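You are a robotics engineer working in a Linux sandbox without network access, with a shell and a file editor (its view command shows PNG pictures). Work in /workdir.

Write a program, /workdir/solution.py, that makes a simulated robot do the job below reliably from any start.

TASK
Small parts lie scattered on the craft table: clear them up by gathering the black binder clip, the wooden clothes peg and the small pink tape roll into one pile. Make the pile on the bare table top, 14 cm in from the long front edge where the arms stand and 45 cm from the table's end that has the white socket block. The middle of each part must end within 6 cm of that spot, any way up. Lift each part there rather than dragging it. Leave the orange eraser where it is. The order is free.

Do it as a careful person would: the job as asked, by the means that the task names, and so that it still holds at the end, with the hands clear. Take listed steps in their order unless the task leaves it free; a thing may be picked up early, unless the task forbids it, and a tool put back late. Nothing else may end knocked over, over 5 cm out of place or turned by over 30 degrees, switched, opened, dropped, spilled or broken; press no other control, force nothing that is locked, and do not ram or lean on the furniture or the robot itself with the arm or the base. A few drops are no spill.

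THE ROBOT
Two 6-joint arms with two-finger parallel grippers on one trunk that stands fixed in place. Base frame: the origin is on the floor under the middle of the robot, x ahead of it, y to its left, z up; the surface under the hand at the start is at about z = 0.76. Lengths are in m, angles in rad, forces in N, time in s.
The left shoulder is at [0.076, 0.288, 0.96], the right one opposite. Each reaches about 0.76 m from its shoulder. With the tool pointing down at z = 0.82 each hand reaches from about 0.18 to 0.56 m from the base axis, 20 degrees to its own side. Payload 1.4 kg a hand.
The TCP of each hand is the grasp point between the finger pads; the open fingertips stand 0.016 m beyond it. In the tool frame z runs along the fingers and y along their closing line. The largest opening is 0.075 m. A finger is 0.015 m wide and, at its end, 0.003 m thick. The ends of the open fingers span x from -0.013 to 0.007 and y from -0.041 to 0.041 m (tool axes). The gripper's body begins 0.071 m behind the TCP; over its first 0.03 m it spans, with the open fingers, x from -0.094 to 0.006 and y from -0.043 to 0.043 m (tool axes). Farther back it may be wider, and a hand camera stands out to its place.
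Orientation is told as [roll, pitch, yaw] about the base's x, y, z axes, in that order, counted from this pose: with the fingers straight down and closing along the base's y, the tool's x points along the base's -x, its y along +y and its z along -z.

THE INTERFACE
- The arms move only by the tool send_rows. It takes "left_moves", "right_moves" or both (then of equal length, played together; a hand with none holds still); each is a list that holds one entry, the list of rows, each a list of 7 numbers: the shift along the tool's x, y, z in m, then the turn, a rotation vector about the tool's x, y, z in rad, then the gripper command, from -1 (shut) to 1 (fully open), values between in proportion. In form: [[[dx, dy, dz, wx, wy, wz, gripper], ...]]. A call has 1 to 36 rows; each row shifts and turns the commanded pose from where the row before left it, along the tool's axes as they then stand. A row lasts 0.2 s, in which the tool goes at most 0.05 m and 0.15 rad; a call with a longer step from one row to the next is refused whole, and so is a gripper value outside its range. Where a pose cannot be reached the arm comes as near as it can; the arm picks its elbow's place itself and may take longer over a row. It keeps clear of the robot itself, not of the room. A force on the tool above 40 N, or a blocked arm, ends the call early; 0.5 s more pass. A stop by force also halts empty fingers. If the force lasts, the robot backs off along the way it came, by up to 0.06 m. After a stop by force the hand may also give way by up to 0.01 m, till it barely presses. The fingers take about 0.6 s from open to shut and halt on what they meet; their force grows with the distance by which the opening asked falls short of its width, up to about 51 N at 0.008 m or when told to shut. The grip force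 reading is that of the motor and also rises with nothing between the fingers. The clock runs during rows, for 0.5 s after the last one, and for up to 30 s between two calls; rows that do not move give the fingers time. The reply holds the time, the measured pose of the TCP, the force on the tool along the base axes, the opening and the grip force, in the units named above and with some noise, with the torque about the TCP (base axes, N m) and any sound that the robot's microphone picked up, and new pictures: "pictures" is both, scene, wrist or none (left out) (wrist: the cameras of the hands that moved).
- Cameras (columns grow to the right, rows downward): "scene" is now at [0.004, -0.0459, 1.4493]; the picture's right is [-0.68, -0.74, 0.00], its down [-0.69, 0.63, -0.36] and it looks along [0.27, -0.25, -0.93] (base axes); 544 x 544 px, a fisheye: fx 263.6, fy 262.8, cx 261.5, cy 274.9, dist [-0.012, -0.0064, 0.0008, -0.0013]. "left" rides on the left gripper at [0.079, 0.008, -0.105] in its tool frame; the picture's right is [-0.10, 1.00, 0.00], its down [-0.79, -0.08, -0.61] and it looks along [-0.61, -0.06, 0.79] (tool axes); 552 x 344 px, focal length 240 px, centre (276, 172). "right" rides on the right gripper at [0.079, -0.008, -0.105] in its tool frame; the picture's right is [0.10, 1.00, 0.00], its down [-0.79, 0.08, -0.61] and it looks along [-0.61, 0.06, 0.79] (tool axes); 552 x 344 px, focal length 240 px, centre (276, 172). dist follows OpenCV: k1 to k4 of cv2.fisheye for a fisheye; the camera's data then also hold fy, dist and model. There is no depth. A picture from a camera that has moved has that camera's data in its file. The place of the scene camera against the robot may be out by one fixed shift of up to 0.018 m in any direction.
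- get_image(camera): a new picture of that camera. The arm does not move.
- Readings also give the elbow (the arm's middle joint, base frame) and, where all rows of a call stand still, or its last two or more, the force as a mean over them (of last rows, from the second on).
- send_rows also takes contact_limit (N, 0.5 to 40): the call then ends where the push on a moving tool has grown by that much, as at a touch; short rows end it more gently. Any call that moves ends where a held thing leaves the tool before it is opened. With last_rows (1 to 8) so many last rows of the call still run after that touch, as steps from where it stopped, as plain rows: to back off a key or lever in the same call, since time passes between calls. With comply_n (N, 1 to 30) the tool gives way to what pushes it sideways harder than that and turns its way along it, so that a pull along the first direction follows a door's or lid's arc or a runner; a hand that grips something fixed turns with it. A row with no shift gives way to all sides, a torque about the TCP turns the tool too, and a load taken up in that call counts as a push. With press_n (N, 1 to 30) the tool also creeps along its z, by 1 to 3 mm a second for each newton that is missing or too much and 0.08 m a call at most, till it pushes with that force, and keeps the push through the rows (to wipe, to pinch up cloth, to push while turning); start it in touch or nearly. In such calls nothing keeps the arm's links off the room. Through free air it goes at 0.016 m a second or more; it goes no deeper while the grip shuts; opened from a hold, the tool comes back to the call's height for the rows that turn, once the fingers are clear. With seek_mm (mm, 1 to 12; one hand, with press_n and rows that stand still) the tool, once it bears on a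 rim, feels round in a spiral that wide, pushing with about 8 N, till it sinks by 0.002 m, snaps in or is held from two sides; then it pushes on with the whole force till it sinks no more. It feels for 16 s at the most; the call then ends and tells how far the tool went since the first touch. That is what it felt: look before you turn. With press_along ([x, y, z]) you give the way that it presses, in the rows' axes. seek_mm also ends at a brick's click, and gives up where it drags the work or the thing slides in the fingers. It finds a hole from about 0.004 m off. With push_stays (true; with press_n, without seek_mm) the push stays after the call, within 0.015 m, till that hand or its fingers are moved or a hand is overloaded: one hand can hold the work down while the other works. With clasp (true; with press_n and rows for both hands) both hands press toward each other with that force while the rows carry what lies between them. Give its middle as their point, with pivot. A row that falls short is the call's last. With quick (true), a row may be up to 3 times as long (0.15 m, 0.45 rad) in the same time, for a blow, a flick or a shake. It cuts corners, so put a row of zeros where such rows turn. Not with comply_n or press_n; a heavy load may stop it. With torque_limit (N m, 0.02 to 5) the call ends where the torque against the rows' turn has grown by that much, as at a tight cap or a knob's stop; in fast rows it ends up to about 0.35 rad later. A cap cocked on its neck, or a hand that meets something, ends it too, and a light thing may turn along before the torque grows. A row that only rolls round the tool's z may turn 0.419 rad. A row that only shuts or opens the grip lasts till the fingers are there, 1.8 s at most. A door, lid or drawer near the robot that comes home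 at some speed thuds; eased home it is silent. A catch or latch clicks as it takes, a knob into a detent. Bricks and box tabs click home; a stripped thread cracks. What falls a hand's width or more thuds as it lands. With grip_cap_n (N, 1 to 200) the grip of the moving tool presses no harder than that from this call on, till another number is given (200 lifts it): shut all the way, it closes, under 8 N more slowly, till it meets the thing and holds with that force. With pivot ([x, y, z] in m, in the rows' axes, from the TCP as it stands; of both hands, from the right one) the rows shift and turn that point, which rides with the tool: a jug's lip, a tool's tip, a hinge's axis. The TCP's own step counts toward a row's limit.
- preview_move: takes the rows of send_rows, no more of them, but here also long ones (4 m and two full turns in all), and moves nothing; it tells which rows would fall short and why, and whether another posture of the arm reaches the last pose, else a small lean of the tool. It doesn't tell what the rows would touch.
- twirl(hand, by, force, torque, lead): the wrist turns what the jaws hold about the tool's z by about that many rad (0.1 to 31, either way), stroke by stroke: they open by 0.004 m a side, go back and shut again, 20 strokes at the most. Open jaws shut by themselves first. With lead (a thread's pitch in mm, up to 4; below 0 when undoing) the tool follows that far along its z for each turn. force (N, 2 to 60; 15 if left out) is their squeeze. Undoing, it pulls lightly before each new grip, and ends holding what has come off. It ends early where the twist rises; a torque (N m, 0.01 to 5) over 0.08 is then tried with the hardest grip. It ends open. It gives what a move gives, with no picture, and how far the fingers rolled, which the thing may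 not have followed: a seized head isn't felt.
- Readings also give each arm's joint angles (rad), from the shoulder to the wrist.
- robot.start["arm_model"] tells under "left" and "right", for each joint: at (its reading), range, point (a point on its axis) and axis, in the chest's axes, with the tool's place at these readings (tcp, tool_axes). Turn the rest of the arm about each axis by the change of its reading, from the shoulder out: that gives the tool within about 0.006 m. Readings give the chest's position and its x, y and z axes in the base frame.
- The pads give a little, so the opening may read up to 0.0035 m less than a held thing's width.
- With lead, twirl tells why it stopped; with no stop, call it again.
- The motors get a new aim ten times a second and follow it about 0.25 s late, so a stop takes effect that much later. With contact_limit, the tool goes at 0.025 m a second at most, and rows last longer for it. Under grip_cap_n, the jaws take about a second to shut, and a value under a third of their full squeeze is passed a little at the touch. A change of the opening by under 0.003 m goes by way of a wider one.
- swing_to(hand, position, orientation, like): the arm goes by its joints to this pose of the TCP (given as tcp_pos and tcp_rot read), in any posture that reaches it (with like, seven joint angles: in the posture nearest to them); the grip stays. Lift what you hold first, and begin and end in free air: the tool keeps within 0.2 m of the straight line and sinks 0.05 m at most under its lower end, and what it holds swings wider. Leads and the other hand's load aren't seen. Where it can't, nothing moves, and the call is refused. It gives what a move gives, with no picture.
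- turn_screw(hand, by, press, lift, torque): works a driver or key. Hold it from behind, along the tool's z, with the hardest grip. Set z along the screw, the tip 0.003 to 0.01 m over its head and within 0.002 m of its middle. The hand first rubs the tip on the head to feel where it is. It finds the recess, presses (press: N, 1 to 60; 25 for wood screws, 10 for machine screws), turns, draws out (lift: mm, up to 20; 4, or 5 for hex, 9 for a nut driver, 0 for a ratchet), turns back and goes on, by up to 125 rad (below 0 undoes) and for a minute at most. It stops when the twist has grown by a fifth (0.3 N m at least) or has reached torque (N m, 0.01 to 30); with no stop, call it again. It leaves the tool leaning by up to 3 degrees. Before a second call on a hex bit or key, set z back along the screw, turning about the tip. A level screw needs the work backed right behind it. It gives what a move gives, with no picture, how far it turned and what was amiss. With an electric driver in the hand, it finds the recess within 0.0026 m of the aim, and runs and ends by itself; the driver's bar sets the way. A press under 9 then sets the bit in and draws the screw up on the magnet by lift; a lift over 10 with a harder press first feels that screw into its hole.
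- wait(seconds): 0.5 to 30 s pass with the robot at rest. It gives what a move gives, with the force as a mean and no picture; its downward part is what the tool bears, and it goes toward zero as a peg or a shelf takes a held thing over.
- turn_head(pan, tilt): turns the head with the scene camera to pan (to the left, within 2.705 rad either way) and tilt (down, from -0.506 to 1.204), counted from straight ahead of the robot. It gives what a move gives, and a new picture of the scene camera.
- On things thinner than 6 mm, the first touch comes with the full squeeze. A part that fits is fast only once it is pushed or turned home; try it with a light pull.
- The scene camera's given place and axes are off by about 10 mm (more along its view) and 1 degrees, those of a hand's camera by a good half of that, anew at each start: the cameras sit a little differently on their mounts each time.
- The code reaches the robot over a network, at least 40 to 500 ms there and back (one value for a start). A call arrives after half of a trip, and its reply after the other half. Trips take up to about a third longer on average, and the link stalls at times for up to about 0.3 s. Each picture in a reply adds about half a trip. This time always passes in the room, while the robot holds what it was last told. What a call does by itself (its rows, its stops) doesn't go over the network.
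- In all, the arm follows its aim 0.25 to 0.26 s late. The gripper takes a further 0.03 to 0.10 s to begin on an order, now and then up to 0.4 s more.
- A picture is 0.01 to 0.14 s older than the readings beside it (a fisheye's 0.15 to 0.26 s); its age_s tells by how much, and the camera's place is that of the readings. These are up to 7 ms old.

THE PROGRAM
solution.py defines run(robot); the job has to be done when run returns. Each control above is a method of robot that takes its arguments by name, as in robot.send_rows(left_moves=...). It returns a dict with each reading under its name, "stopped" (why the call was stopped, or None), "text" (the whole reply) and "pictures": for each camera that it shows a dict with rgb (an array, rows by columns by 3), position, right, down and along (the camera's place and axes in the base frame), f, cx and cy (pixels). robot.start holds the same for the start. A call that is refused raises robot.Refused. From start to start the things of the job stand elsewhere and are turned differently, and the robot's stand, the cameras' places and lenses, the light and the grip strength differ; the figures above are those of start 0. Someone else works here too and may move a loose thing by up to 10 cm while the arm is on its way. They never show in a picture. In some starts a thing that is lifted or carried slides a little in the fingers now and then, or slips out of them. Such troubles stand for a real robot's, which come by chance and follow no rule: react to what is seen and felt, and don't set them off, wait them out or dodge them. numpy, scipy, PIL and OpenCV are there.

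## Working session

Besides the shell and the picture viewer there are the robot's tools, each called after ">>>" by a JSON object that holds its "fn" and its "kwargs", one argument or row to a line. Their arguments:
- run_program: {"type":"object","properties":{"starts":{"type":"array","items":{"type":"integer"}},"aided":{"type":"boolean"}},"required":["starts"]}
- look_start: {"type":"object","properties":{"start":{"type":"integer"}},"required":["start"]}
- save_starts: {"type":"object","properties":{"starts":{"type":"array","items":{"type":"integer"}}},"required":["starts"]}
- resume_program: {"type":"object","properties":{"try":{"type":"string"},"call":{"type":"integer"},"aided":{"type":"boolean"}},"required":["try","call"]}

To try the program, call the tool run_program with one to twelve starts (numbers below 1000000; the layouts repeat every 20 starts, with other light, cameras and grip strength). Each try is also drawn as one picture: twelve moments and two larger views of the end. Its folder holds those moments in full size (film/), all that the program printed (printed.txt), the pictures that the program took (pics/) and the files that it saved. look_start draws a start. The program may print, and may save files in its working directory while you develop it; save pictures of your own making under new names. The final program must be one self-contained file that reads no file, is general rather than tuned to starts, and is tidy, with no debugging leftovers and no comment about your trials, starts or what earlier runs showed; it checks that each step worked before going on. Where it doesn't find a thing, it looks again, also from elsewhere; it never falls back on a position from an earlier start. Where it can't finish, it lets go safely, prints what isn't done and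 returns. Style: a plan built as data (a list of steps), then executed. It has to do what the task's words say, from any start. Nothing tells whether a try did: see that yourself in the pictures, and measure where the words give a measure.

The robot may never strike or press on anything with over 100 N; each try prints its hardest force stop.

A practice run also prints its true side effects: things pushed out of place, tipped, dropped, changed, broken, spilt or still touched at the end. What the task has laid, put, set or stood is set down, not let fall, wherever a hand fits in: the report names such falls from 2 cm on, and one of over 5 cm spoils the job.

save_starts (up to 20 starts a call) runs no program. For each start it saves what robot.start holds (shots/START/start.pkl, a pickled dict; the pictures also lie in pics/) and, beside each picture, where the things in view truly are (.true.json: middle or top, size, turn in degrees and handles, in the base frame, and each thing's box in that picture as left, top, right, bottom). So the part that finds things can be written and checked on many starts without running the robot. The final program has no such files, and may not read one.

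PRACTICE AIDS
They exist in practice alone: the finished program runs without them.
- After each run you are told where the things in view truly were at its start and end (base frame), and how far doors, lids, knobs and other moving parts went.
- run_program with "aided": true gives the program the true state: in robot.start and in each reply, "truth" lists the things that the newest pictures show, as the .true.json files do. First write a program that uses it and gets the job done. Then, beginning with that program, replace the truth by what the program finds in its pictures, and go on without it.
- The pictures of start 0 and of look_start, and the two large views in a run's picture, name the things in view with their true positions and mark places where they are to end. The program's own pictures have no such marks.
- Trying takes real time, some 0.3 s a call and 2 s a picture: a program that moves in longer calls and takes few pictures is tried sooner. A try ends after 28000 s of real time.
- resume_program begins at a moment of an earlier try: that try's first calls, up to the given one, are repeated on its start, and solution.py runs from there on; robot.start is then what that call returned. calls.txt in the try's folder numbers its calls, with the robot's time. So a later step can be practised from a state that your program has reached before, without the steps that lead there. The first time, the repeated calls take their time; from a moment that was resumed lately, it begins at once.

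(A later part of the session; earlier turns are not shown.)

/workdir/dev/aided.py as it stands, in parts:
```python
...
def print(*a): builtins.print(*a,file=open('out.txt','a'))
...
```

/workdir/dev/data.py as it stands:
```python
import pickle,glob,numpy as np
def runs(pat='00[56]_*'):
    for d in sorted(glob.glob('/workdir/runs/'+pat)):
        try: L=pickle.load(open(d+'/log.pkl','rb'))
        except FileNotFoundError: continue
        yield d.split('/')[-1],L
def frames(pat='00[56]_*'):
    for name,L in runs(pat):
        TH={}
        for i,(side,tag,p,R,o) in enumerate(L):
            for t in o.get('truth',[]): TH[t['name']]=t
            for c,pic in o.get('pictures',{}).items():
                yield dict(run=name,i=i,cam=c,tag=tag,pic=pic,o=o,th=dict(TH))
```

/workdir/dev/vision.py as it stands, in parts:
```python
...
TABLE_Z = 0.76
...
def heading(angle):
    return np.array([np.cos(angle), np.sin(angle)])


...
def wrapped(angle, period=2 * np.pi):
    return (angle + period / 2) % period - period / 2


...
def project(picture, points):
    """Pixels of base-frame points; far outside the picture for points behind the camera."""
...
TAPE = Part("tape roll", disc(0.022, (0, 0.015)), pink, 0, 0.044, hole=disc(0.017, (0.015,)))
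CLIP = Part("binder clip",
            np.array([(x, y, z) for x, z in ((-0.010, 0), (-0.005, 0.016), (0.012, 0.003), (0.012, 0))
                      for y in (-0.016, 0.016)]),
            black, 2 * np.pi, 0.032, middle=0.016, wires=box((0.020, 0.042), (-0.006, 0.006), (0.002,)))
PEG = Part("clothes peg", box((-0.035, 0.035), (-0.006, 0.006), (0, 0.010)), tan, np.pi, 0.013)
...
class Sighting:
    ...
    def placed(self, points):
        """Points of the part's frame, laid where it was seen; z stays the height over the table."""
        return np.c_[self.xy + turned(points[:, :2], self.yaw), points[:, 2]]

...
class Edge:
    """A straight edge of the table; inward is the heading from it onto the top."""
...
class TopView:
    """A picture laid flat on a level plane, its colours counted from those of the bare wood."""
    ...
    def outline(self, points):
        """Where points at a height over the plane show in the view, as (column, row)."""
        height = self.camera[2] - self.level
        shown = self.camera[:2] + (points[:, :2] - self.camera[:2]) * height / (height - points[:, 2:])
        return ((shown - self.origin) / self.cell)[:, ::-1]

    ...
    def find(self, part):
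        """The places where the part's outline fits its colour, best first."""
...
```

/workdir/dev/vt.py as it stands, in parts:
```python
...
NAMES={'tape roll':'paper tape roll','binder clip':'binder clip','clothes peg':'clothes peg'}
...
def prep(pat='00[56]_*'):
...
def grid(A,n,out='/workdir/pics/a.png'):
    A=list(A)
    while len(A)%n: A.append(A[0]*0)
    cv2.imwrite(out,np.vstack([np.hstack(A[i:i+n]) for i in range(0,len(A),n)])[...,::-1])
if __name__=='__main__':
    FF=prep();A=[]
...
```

View /workdir/pics/a.png

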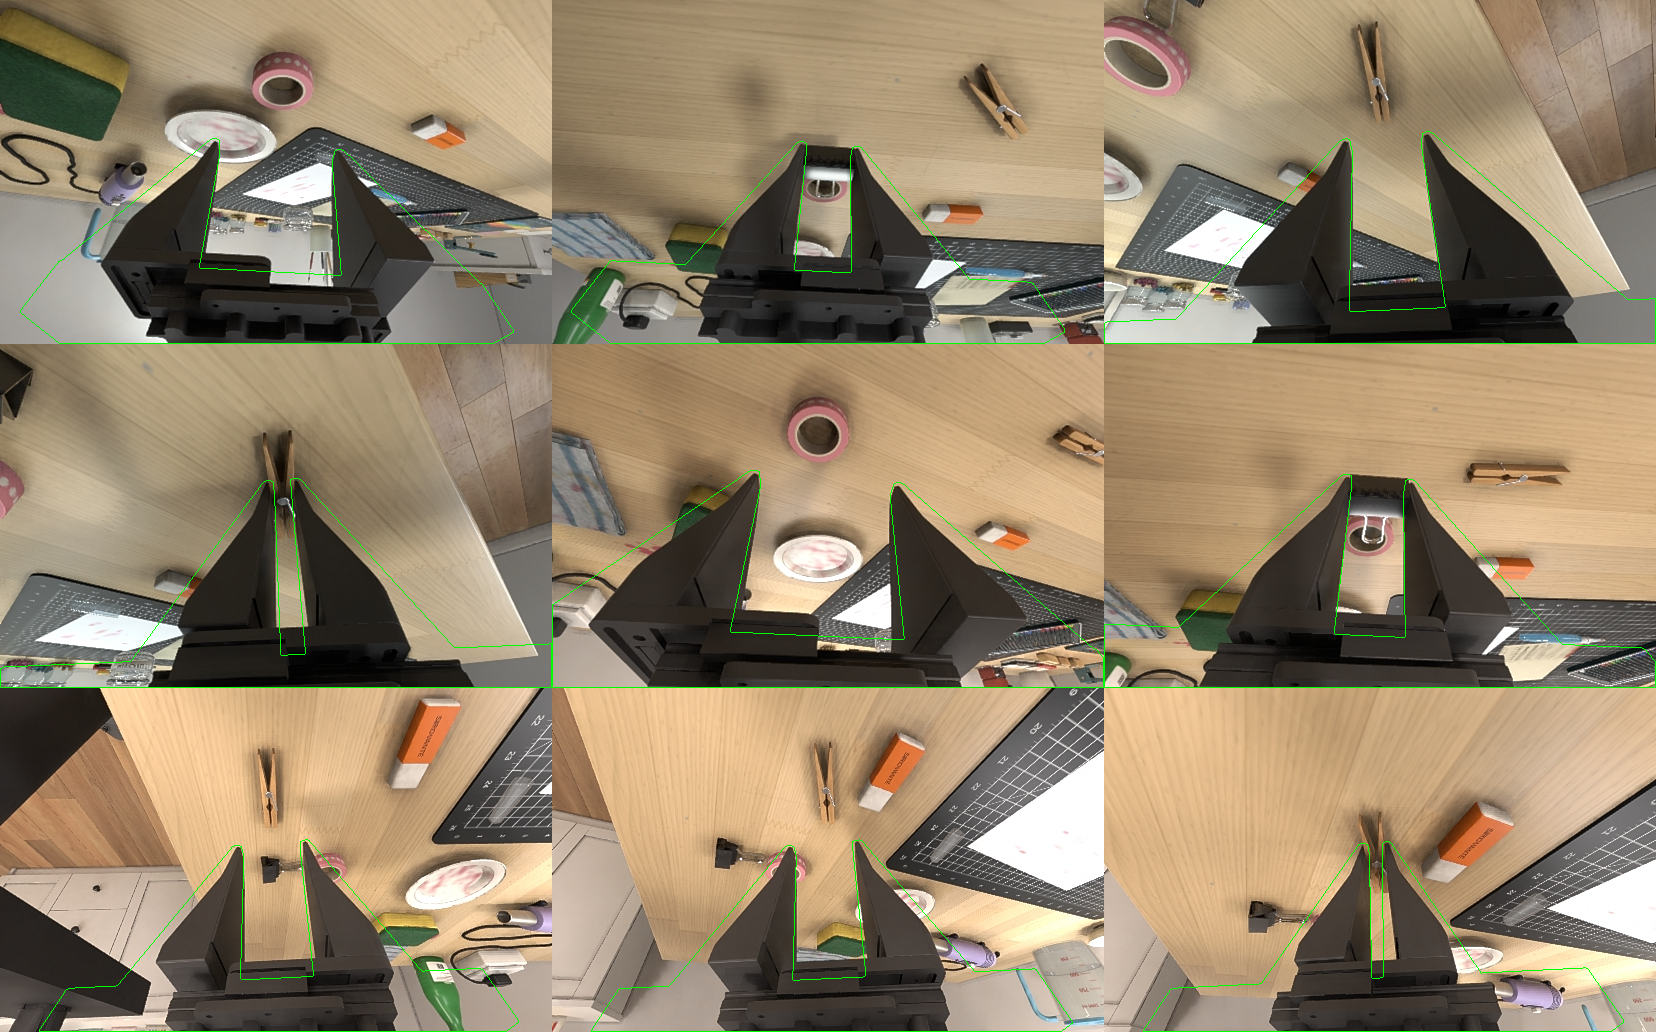

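View /workdir/start0/pics/000_scene.png

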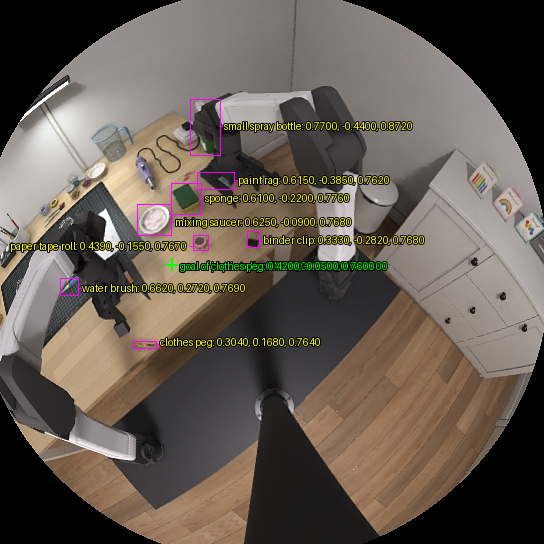

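```bash
cd /workdir; cat > dev/t1.py <<'EOF'
from vt import *
import time
FF=prep()
def truth(f,part):
    t=f['th'].get(NAMES[part.name])
    if t is None: return None
    c=np.array(t['centre'][:2]);y=np.radians(t['yaw'])
    if part is CLIP: y+=np.pi/2;c=c-0.016*heading(y)
    return Sighting(part,c,y),t
def draw(v,S,size=300):
    pixels=project(v.pic,np.dstack([v.xy,np.full(v.xy.shape[:2],v.level)])).astype(np.float32)
    im=cv2.remap(v.pic['rgb'],np.clip(pixels,-9,9999),None,cv2.INTER_LINEAR)
    im[~(v.seen&v.table)]//=2
    k=size/im.shape[0];im=cv2.resize(im,None,fx=k,fy=k,interpolation=cv2.INTER_CUBIC)
    for s,col in S:
        for pts in (s.part.body,s.part.wires):
            if pts is None: continue
            h=cv2.convexHull(((v.outline(s.placed(pts))+0.5)*k).astype(np.int32));cv2.polylines(im,[h],True,col,1)
    return np.ascontiguousarray(im[::-1,::-1])
if __name__=='__main__':
    tag=sys.argv[1];part={'tape':TAPE,'clip':CLIP,'peg':PEG}[sys.argv[2]]
    A=[]
    for f in FF:
        if f['tag']==tag+' '+NAMES[part.name]:
            T,t=truth(f,part);t0=time.time()
            level=TABLE_Z if tag not in('lift','carry') else f['tip'][2]
            front=Edge(f['corner'],0.0)
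            v=TopView(f['pic'],f['tip'][:2],0.09,0.001,level=level,edges=[front]);v.pic=f['pic']
            S=v.find(part)
            if S: print(f['run'],f['i'],'d',(S[0].xy-T.xy)*1000,'yaw %.0f'%(np.degrees(wrapped(S[0].yaw-T.yaw,part.period or 1e-9))),[round(s.score,2) for s in S],'%.2fs'%(time.time()-t0))
            else: print(f['run'],f['i'],'none')
            im=draw(v,[(s,(0,255,0) if j==0 else (255,0,0)) for j,s in enumerate(S[:2])],270)
            cv2.putText(im,f['run'][4:]+' %.2f'%(S[0].score if S else 0),(3,12),0,0.45,(0,0,255),1);A.append(im)
    grid(A[:24],6)
EOF
cd dev; python3 t1.py hover clip
```

```text
bad 006_start5 left [ 0.1  1.2 -0.1 -1.2] [ 3.2  1.4 -2.9]
005_start1 24 d [ 9.1 -6. ] yaw -1 [0.87] 0.84s
005_start2 24 none
005_start2 25 d [5.5 6. ] yaw 3 [0.92] 0.88s
005_start3 24 d [ 2.9 -2.5] yaw -3 [0.87] 0.87s
005_start9 24 d [-1.2 -1.7] yaw -1 [0.94] 0.87s
006_start10 24 d [ 3.8 -0.5] yaw 0 [0.91, 0.25, 0.06] 2.41s
006_start11 24 d [ 8.9 -2. ] yaw 3 [0.9] 0.75s
006_start12 24 d [ 4.3 -2. ] yaw -2 [0.96, 0.13] 1.80s
006_start14 24 d [ 0.6 -4.7] yaw -3 [0.85, 0.05] 1.49s
006_start18 24 d [4.1 5.6] yaw -1 [0.91, 0.18] 1.64s
006_start19 24 d [-1.9  3.8] yaw 1 [0.86] 0.88s
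006_start20 24 d [ 5.4 -4. ] yaw -1 [0.87] 0.87s
006_start4 26 d [ 3.5 -7.9] yaw 1 [0.86] 0.70s
006_start4 34 d [ 3.5 -7.9] yaw 1 [0.87] 0.72s
006_start5 24 d [3.4 1.7] yaw -1 [0.92, 0.08] 1.37s
006_start6 24 d [ 5.5 -3.2] yaw 2 [0.89] 0.69s
006_start7 24 d [ 1.4 -8.5] yaw -1 [0.79] 0.70s
006_start8 24 d [-1.9 -3.2] yaw -1 [0.88] 0.68s
```

View /workdir/pics/a.png

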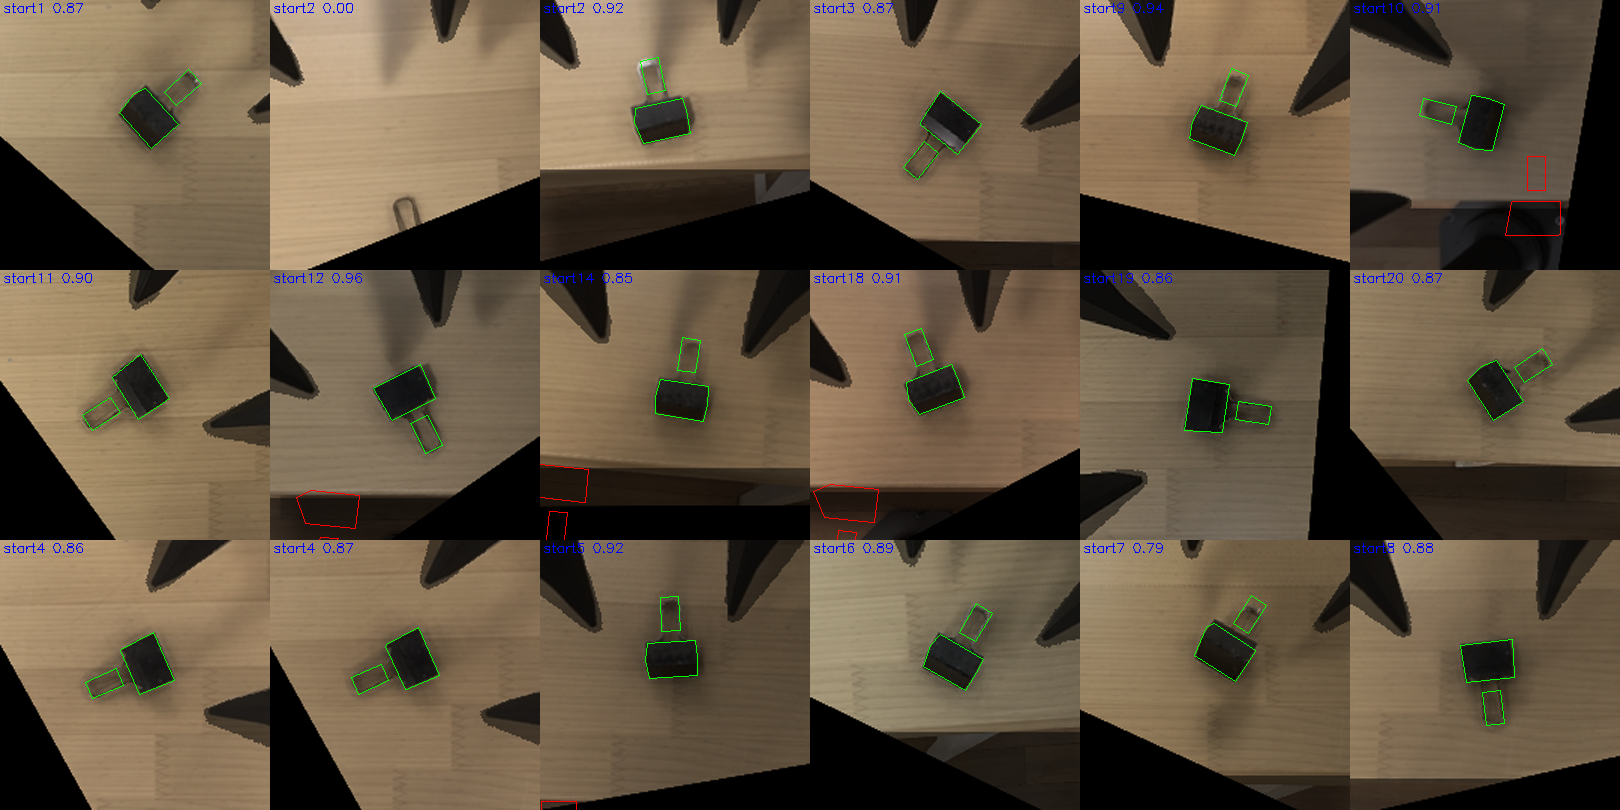

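```bash
cd /workdir/dev; python3 t1.py hover peg; cp ../pics/a.png ../pics/b.png; python3 t1.py hover tape
```

```text
bad 006_start5 left [ 0.1  1.2 -0.1 -1.2] [ 3.2  1.4 -2.9]
005_start1 37 d [5.4 2.2] yaw 3 [0.65, 0.64, 0.24] 0.98s
005_start2 38 d [5.6 4.7] yaw 0 [0.51, 0.49, 0.43] 0.96s
005_start3 37 d [ -6.4 -26.9] yaw 0 [0.53] 0.26s
005_start9 37 d [ 1.8 -5.7] yaw -3 [0.57, 0.55] 0.51s
005_start9 39 d [ 3.6 -2.3] yaw -2 [0.58, 0.57] 0.50s
006_start10 37 d [  4.1 -11.8] yaw 0 [0.67, 0.65] 0.52s
006_start11 37 d [-5.9  2.5] yaw -2 [0.62, 0.61] 0.52s
006_start12 37 d [ -2.6 -10.8] yaw 3 [0.69, 0.67] 0.53s
006_start14 37 d [-4.2 -0.1] yaw -2 [0.68, 0.66] 0.53s
006_start18 37 d [ 3.  -5.2] yaw 0 [0.78, 0.77, 0.15] 0.86s
006_start19 37 d [ 1.2 -9. ] yaw 0 [0.61, 0.59] 0.61s
006_start20 37 d [ 3.8 -3. ] yaw 2 [0.6, 0.59] 0.51s
006_start20 39 d [ 4.6 -0.1] yaw 2 [0.62, 0.61, 0.29] 0.76s
006_start20 40 d [ 4.8 -0.2] yaw 2 [0.63, 0.61, 0.29] 0.80s
006_start4 47 d [2.1 0.6] yaw -1 [0.57] 0.26s
006_start5 37 d [2.2 0.5] yaw -1 [0.6, 0.58] 0.56s
006_start5 39 d [ 5.  -1.8] yaw 0 [0.59, 0.58] 0.68s
006_start6 37 d [-2.4  7.2] yaw -1 [0.61, 0.6, 0.06] 0.88s
006_start7 37 d [-0.9  0.3] yaw -4 [0.67, 0.66, 0.21] 0.83s
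006_start8 37 d [ 0.6 -2.3] yaw -2 [0.57] 0.29s
bad 006_start5 left [ 0.1  1.2 -0.1 -1.2] [ 3.2  1.4 -2.9]
005_start1 13 d [17.  12.7] yaw 0 [0.63, 0.26] 0.04s
005_start2 13 d [8.8 8.4] yaw 0 [0.79] 0.02s
005_start3 13 d [0.5 1. ] yaw -0 [0.86] 0.02s
005_start9 13 d [ 1.3 -4.2] yaw -0 [0.88] 0.02s
006_start10 13 d [5.3 0.6] yaw -0 [0.87] 0.02s
006_start11 13 d [33.1 32.3] yaw 0 [0.45, 0.37] 0.02s
006_start12 13 d [ 2.9 -1.2] yaw 0 [0.87] 0.02s
006_start14 13 d [-1.2 -3.3] yaw -0 [0.87] 0.02s
006_start18 13 d [7.  5.2] yaw 0 [0.82, 0.66] 0.02s
006_start19 13 d [ 1.8 -0.5] yaw 0 [0.91] 0.02s
006_start20 13 d [3.9 4.1] yaw -0 [0.88] 0.02s
006_start4 13 d [8.2 0.4] yaw -0 [0.88] 0.02s
006_start4 14 d [6.8 2.5] yaw 0 [0.9] 0.02s
006_start4 15 d [6.2 3. ] yaw 0 [0.89] 0.02s
006_start5 13 d [4.1 3.7] yaw 0 [0.87, 0.65] 0.02s
006_start6 13 d [10.1  7.8] yaw -0 [0.79] 0.02s
006_start7 13 d [-4.9 -6.8] yaw 0 [0.59] 0.02s
006_start8 13 d [ -2.  -11.1] yaw 0 [0.79] 0.02s
```

View /workdir/pics/b.png

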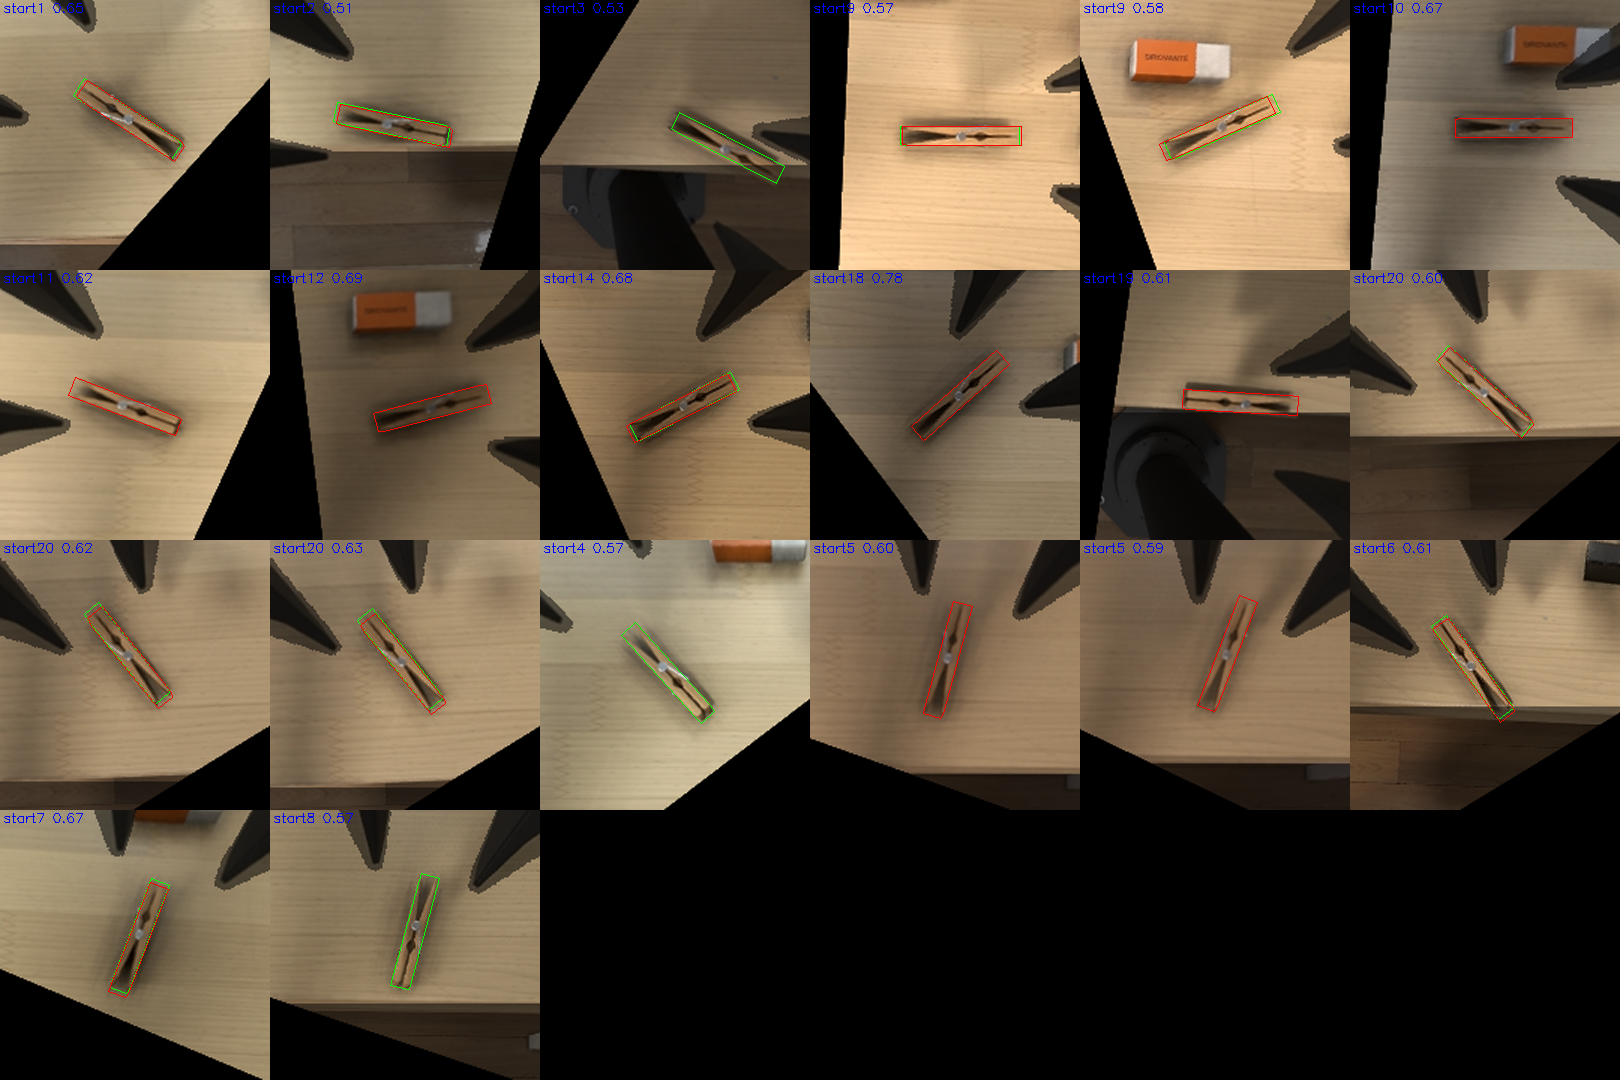

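View /workdir/pics/a.png

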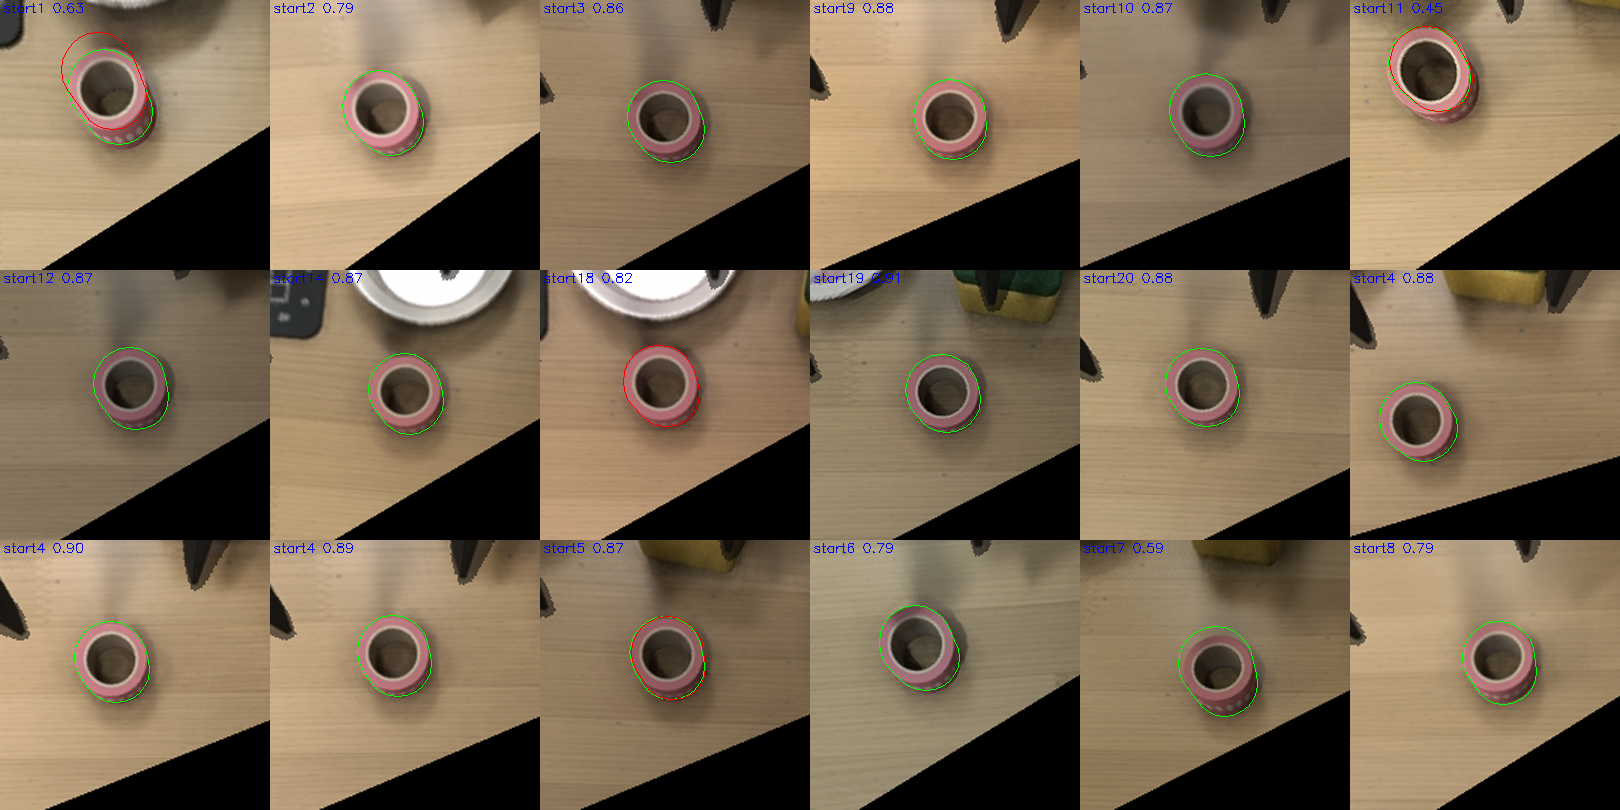

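```bash
cd /workdir/dev; python3 t1.py low tape; cp ../pics/a.png ../pics/b.png; python3 t1.py touch tape
```

```text
bad 006_start5 left [ 0.1  1.2 -0.1 -1.2] [ 3.2  1.4 -2.9]
005_start1 14 d [15.4 13.1] yaw 0 [0.55, 0.2] 0.04s
005_start2 14 d [8.  7.4] yaw 0 [0.77, 0.34] 0.03s
005_start3 14 d [ 0.2 -0.8] yaw -0 [0.8] 0.02s
005_start9 14 d [ 2.3 -3.1] yaw -0 [0.82] 0.02s
006_start10 14 d [4.3 2.1] yaw -0 [0.84] 0.02s
006_start11 14 d [15.5 23. ] yaw 0 [0.59, 0.25] 0.02s
006_start12 14 d [ 3.  -1.5] yaw 0 [0.82] 0.02s
006_start14 14 d [ 0.2 -3. ] yaw -0 [0.83, 0.51] 0.02s
006_start18 14 d [6.  3.9] yaw 0 [0.81, 0.43] 0.02s
006_start19 14 d [ 3.  -1.3] yaw 0 [0.87] 0.02s
006_start20 14 d [3.3 2.9] yaw -0 [0.87, 0.74] 0.02s
006_start4 16 d [4.2 3.7] yaw 0 [0.88, 0.59] 0.02s
006_start5 14 d [4.6 2.5] yaw 0 [0.86] 0.02s
006_start6 14 d [8.6 9. ] yaw -0 [0.78] 0.02s
006_start7 14 d [-3.9 -7.4] yaw 0 [0.51] 0.02s
006_start8 14 d [-0.  -9.4] yaw 0 [0.68] 0.02s
bad 006_start5 left [ 0.1  1.2 -0.1 -1.2] [ 3.2  1.4 -2.9]
005_start1 15 d [11.8 10.6] yaw 0 [0.62, 0.19] 0.03s
005_start2 15 d [6.9 7.6] yaw 0 [0.72, 0.29] 0.02s
005_start3 15 d [ 0.3 -2.9] yaw -0 [0.71] 0.02s
005_start9 15 d [ 3.2 -2.7] yaw -0 [0.72] 0.02s
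006_start10 15 d [3.2 3.9] yaw -0 [0.77] 0.03s
006_start11 15 d [15.2 22.3] yaw 0 [0.58, 0.23] 0.03s
006_start12 15 d [ 2.7 -0.4] yaw 0 [0.75] 0.03s
006_start14 15 d [-0. -3.] yaw -0 [0.73] 0.02s
006_start18 15 d [6.4 2.6] yaw 0 [0.81, 0.31] 0.03s
006_start19 15 d [ 2.8 -1.2] yaw 0 [0.85] 0.03s
006_start20 15 d [2.9 3.3] yaw -0 [0.82] 0.02s
006_start4 17 d [2.1 4. ] yaw 0 [0.83] 0.03s
006_start5 15 d [2.9 0.8] yaw 0 [0.84] 0.03s
006_start6 15 d [7.1 9.8] yaw -0 [0.73, 0.22] 0.03s
006_start7 15 d [-5.7 -7.8] yaw 0 [0.39] 0.03s
006_start8 15 d [ 2.3 -6.5] yaw 0 [0.57] 0.03s
```

View /workdir/pics/b.png

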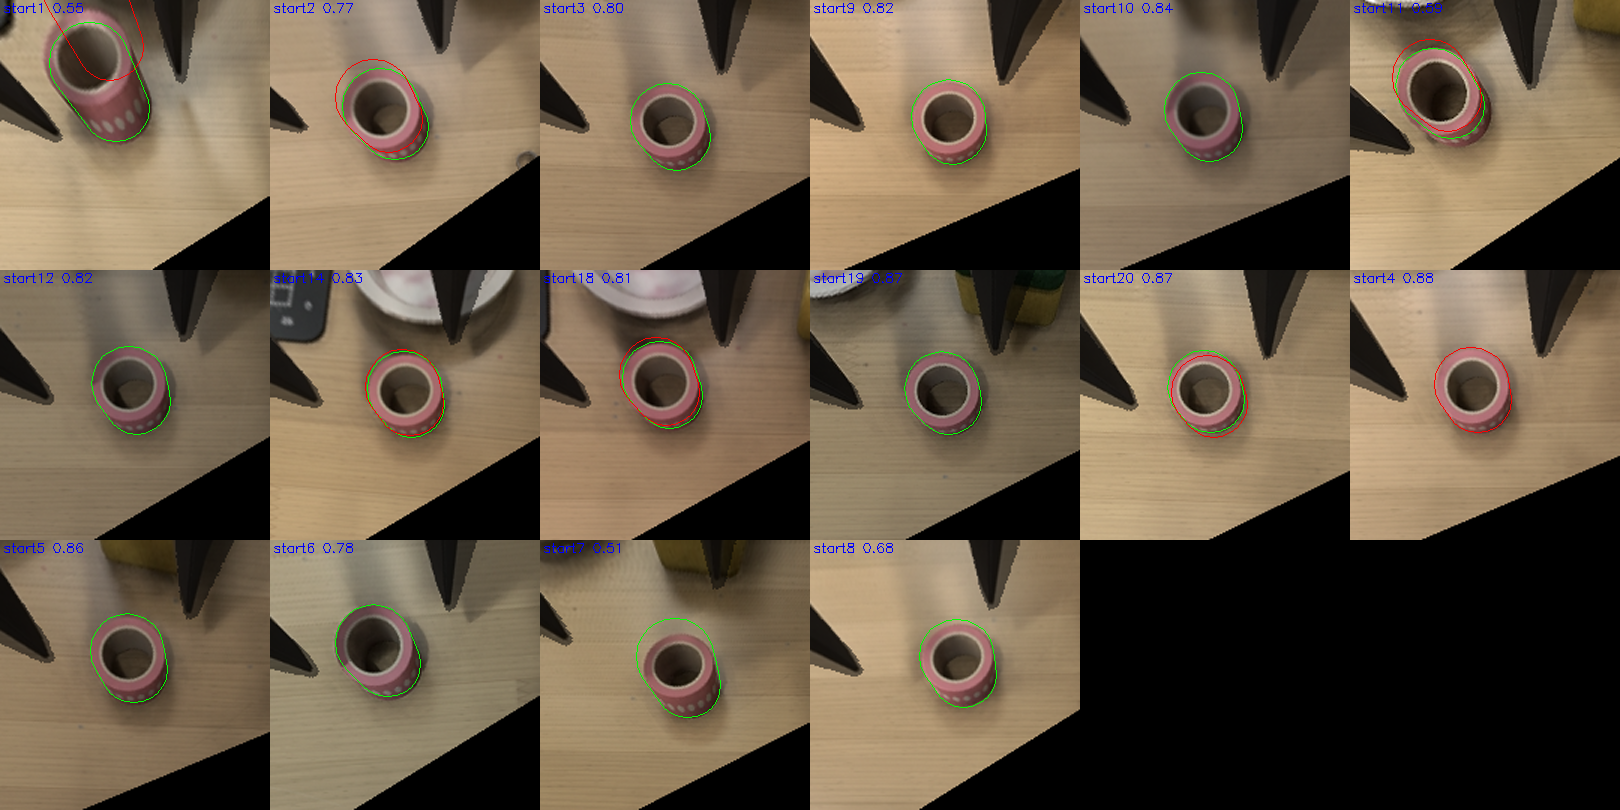

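View /workdir/pics/a.png

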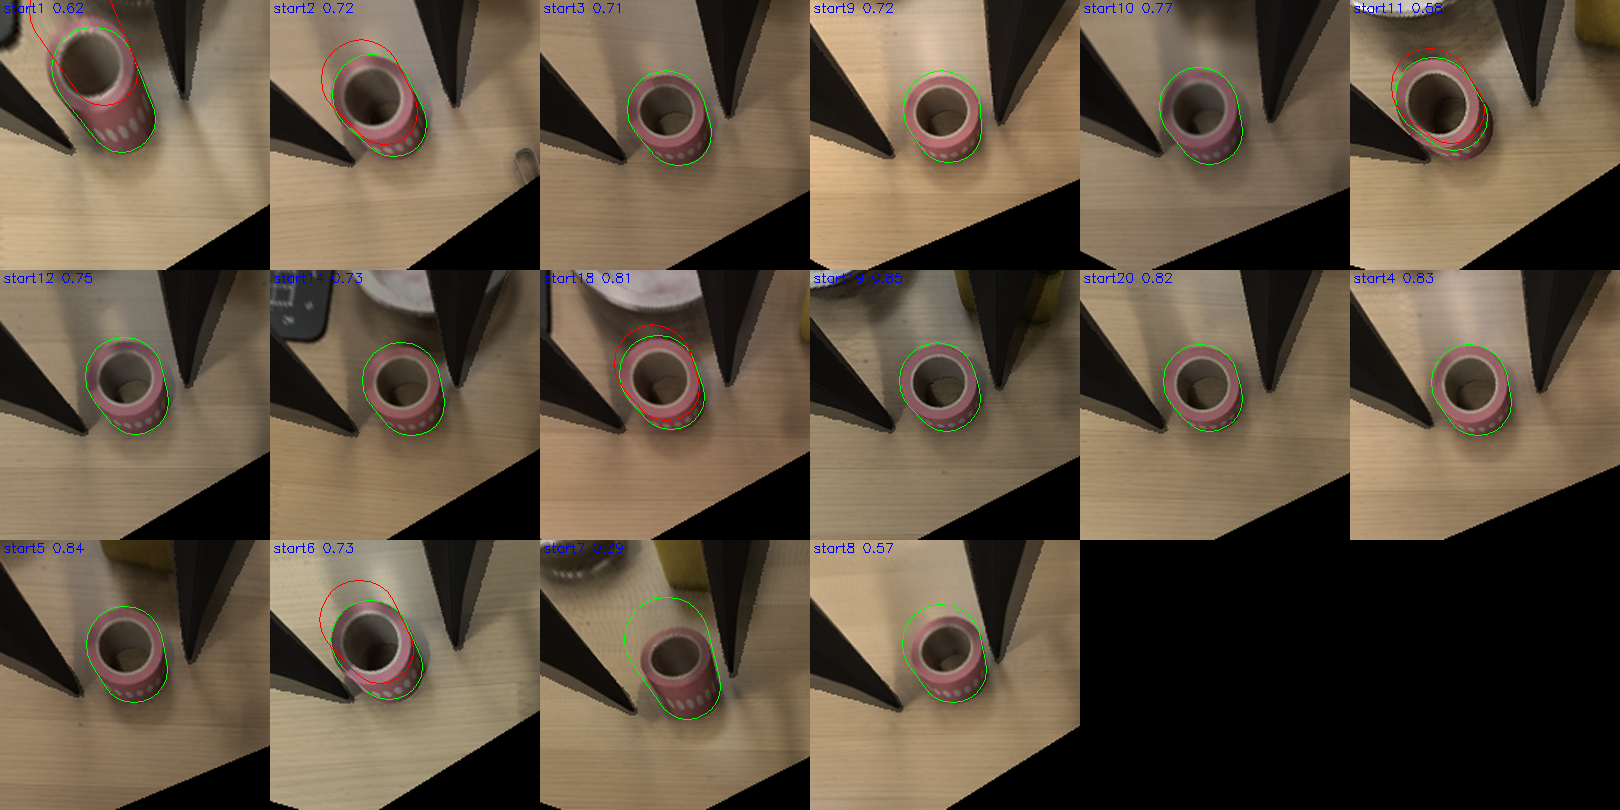

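```bash
cd /workdir/dev; sed -i "s/level=TABLE_Z if tag not in('lift','carry') else/level=TABLE_Z if tag not in('lift','carry','touch','shut','down') else/" t1.py; sed -i "s/print(f\['run'\],f\['i'\],'d',/print(f['run'],f['i'],'z %.3f'%f['tip'][2],'rel',turned(S[0].xy-f['tip'][:2],-np.arctan2(-tool(f)[1][1,0],-tool(f)[1][0,0]))*1000,'d',/" t1.py; python3 t1.py touch tape; for s in 006_start11 005_start1 006_start7; do grep -A8 "PLAN paper" ../runs/$s/out.txt | cut -c1-200; done
```

```text
bad 006_start5 left [ 0.1  1.2 -0.1 -1.2] [ 3.2  1.4 -2.9]
005_start1 15 z 0.768 rel [-4.5 -0.1] d [-2.2  0.6] yaw 0 [0.52, 0.22] 0.04s
005_start2 15 z 0.764 rel [3.2 1.6] d [1.9 3.6] yaw 0 [0.66, 0.31] 0.04s
005_start3 15 z 0.761 rel [-1.2 -2.8] d [-0.7 -2.9] yaw -0 [0.67] 0.03s
005_start9 15 z 0.760 rel [ 2.  -3.8] d [ 3.2 -2.7] yaw -0 [0.73] 0.03s
006_start10 15 z 0.762 rel [0.6 1.9] d [1.2 2.9] yaw -0 [0.7] 0.03s
006_start11 15 z 0.767 rel [ 7.8 10.6] d [ 6.2 15.3] yaw 0 [0.71, 0.27] 0.03s
006_start12 15 z 0.760 rel [ 1.4 -1.7] d [ 2.7 -0.4] yaw 0 [0.73] 0.03s
006_start14 15 z 0.760 rel [-1.2 -5. ] d [-0. -3.] yaw -0 [0.74] 0.03s
006_start18 15 z 0.762 rel [ 3.2 -0.3] d [4.4 1.6] yaw 0 [0.82, 0.32] 0.03s
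006_start19 15 z 0.760 rel [ 3.  -3.3] d [ 2.8 -1.2] yaw 0 [0.84] 0.03s
006_start20 15 z 0.759 rel [4.8 1.4] d [2.9 3.3] yaw -0 [0.85] 0.03s
006_start4 17 z 0.761 rel [0.9 2.9] d [1.1 3. ] yaw 0 [0.8, 0.38] 0.03s
006_start5 15 z 0.762 rel [ 0.7 -1.2] d [ 0.9 -0.2] yaw 0 [0.79] 0.03s
006_start6 15 z 0.764 rel [3.  6.3] d [2.1 6.8] yaw -0 [0.7, 0.25] 0.03s
006_start7 15 z 0.755 rel [-4.7 -6.8] d [ 0.3 -6.8] yaw 0 [0.45] 0.03s
006_start8 15 z 0.757 rel [ 1.8 -7.6] d [ 4.3 -6.5] yaw 0 [0.66] 0.03s
PLAN paper tape roll [ 0.523 -0.055  0.76 ] [27.8956 12.5    27.8956]
right hover paper tape roll t 32.9 tip [ 0.5209 -0.0528  0.8313] err [-3.3  1.6  1.3] rerr [-0.2  0.1 -0. ] F [-3.6, -1.2, -2.1] w 0.0749 0.2 None []
right low paper tape roll t 34.6 tip [ 0.5213 -0.0531  0.7801] err [-2.8  1.4 -4.9] rerr [-0.4  0.5 -0.1] F [9.5, 6.3, -0.3] w 0.0749 0.0 None []
right touch paper tape roll t 36.9 tip [ 0.529  -0.0518  0.7672] err [ 1.6  3.8 18.1] rerr [ 0.4 -1.  -0.2] F [0.8, 2.0, 6.1] w 0.0748 0.0 None []
right ease t 38.1 tip [ 0.5246 -0.0547  0.7688] err [-2.5  1.   1.6] rerr [-0.1 -0.2 -0.2] F [0.2, -1.0, 0.7] w 0.0749 0.1 None []
right shut paper tape roll t 41.7 tip [ 0.525  -0.055   0.7686] err [-2.1  0.7  1.4] rerr [-0.  -0.1 -0.2] F [-1.6, -0.2, 0.3] w 0.0415 15.1 None []
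  shift [ 0.006 -0.01   0.   ] {'name': 'paper tape roll', 'centre': [0.529, -0.065, 0.767], 'size': [0.045, 0.043, 0.015], 'yaw': 32.0, 'tilt': 0, 'foot_top_z': [0.76, 0.775]}
right lift paper tape roll t 43.5 tip [ 0.5231 -0.0562  0.8025] err [-3.9 -0.4 -4.7] rerr [-0.4  0.5 -0.2] F [-11.1, -6.0, -1.9] w 0.0415 14.4 None []
   {'name': 'paper tape roll', 'centre': [0.526, -0.066, 0.8], 'size': [0.045, 0.043, 0.015], 'yaw': 32.0, 'tilt': 1, 'foot_top_z': [0.793, 0.808]}
PLAN paper tape roll [ 0.563 -0.111  0.76 ] [20.5897 27.5    20.5897]
right hover paper tape roll t 29.6 tip [ 0.5657 -0.1102  0.825 ] err [-0.1 -0.2 -5. ] rerr [-0.3  0.2 -0.3] F [3.4, 2.1, 0.3] w 0.0751 0.0 None []
right low paper tape roll t 31.1 tip [ 0.5677 -0.1088  0.7918] err [1.7 1.1 6.7] rerr [ 0.1 -0.7 -0.2] F [0.7, 0.7, 0.4] w 0.0751 0.1 None []
right touch paper tape roll t 33.1 tip [ 0.5669 -0.1092  0.7563] err [2.7 1.8 7.2] rerr [ 0.1 -0.7 -0.1] F [1.6, 0.7, 2.4] w 0.0751 0.0 None []
right ease t 34.1 tip [ 0.5652 -0.1099  0.7554] err [ 1.   1.1 -1. ] rerr [ 0.  -0.4 -0.2] F [2.7, 1.9, -0.3] w 0.0751 0.0 None []
right shut paper tape roll t 37.9 tip [ 0.5642 -0.1093  0.7547] err [ 0.1  1.6 -1.7] rerr [ 0.2 -0.2  0.1] F [2.3, 1.8, -0.3] w 0.0411 15.2 None []
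  shift [-0.002  0.006  0.   ] {'name': 'paper tape roll', 'centre': [0.561, -0.105, 0.767], 'size': [0.045, 0.043, 0.015], 'yaw': -12.0, 'tilt': 0, 'foot_top_z': [0.759, 0.775]}
right lift paper tape roll t 39.5 tip [ 0.5585 -0.1121  0.7856] err [ -5.3  -1.1 -10.6] rerr [-0.2  1.1  0.1] F [-0.9, 0.0, -2.1] w 0.0411 14.9 None []
   {'name': 'paper tape roll', 'centre': [0.555, -0.107, 0.797], 'size': [0.045, 0.043, 0.015], 'yaw': -12.0, 'tilt': 2, 'foot_top_z': [0.789, 0.805]}grep: ../runs/005_start1/out.txt: No such file or directory
```

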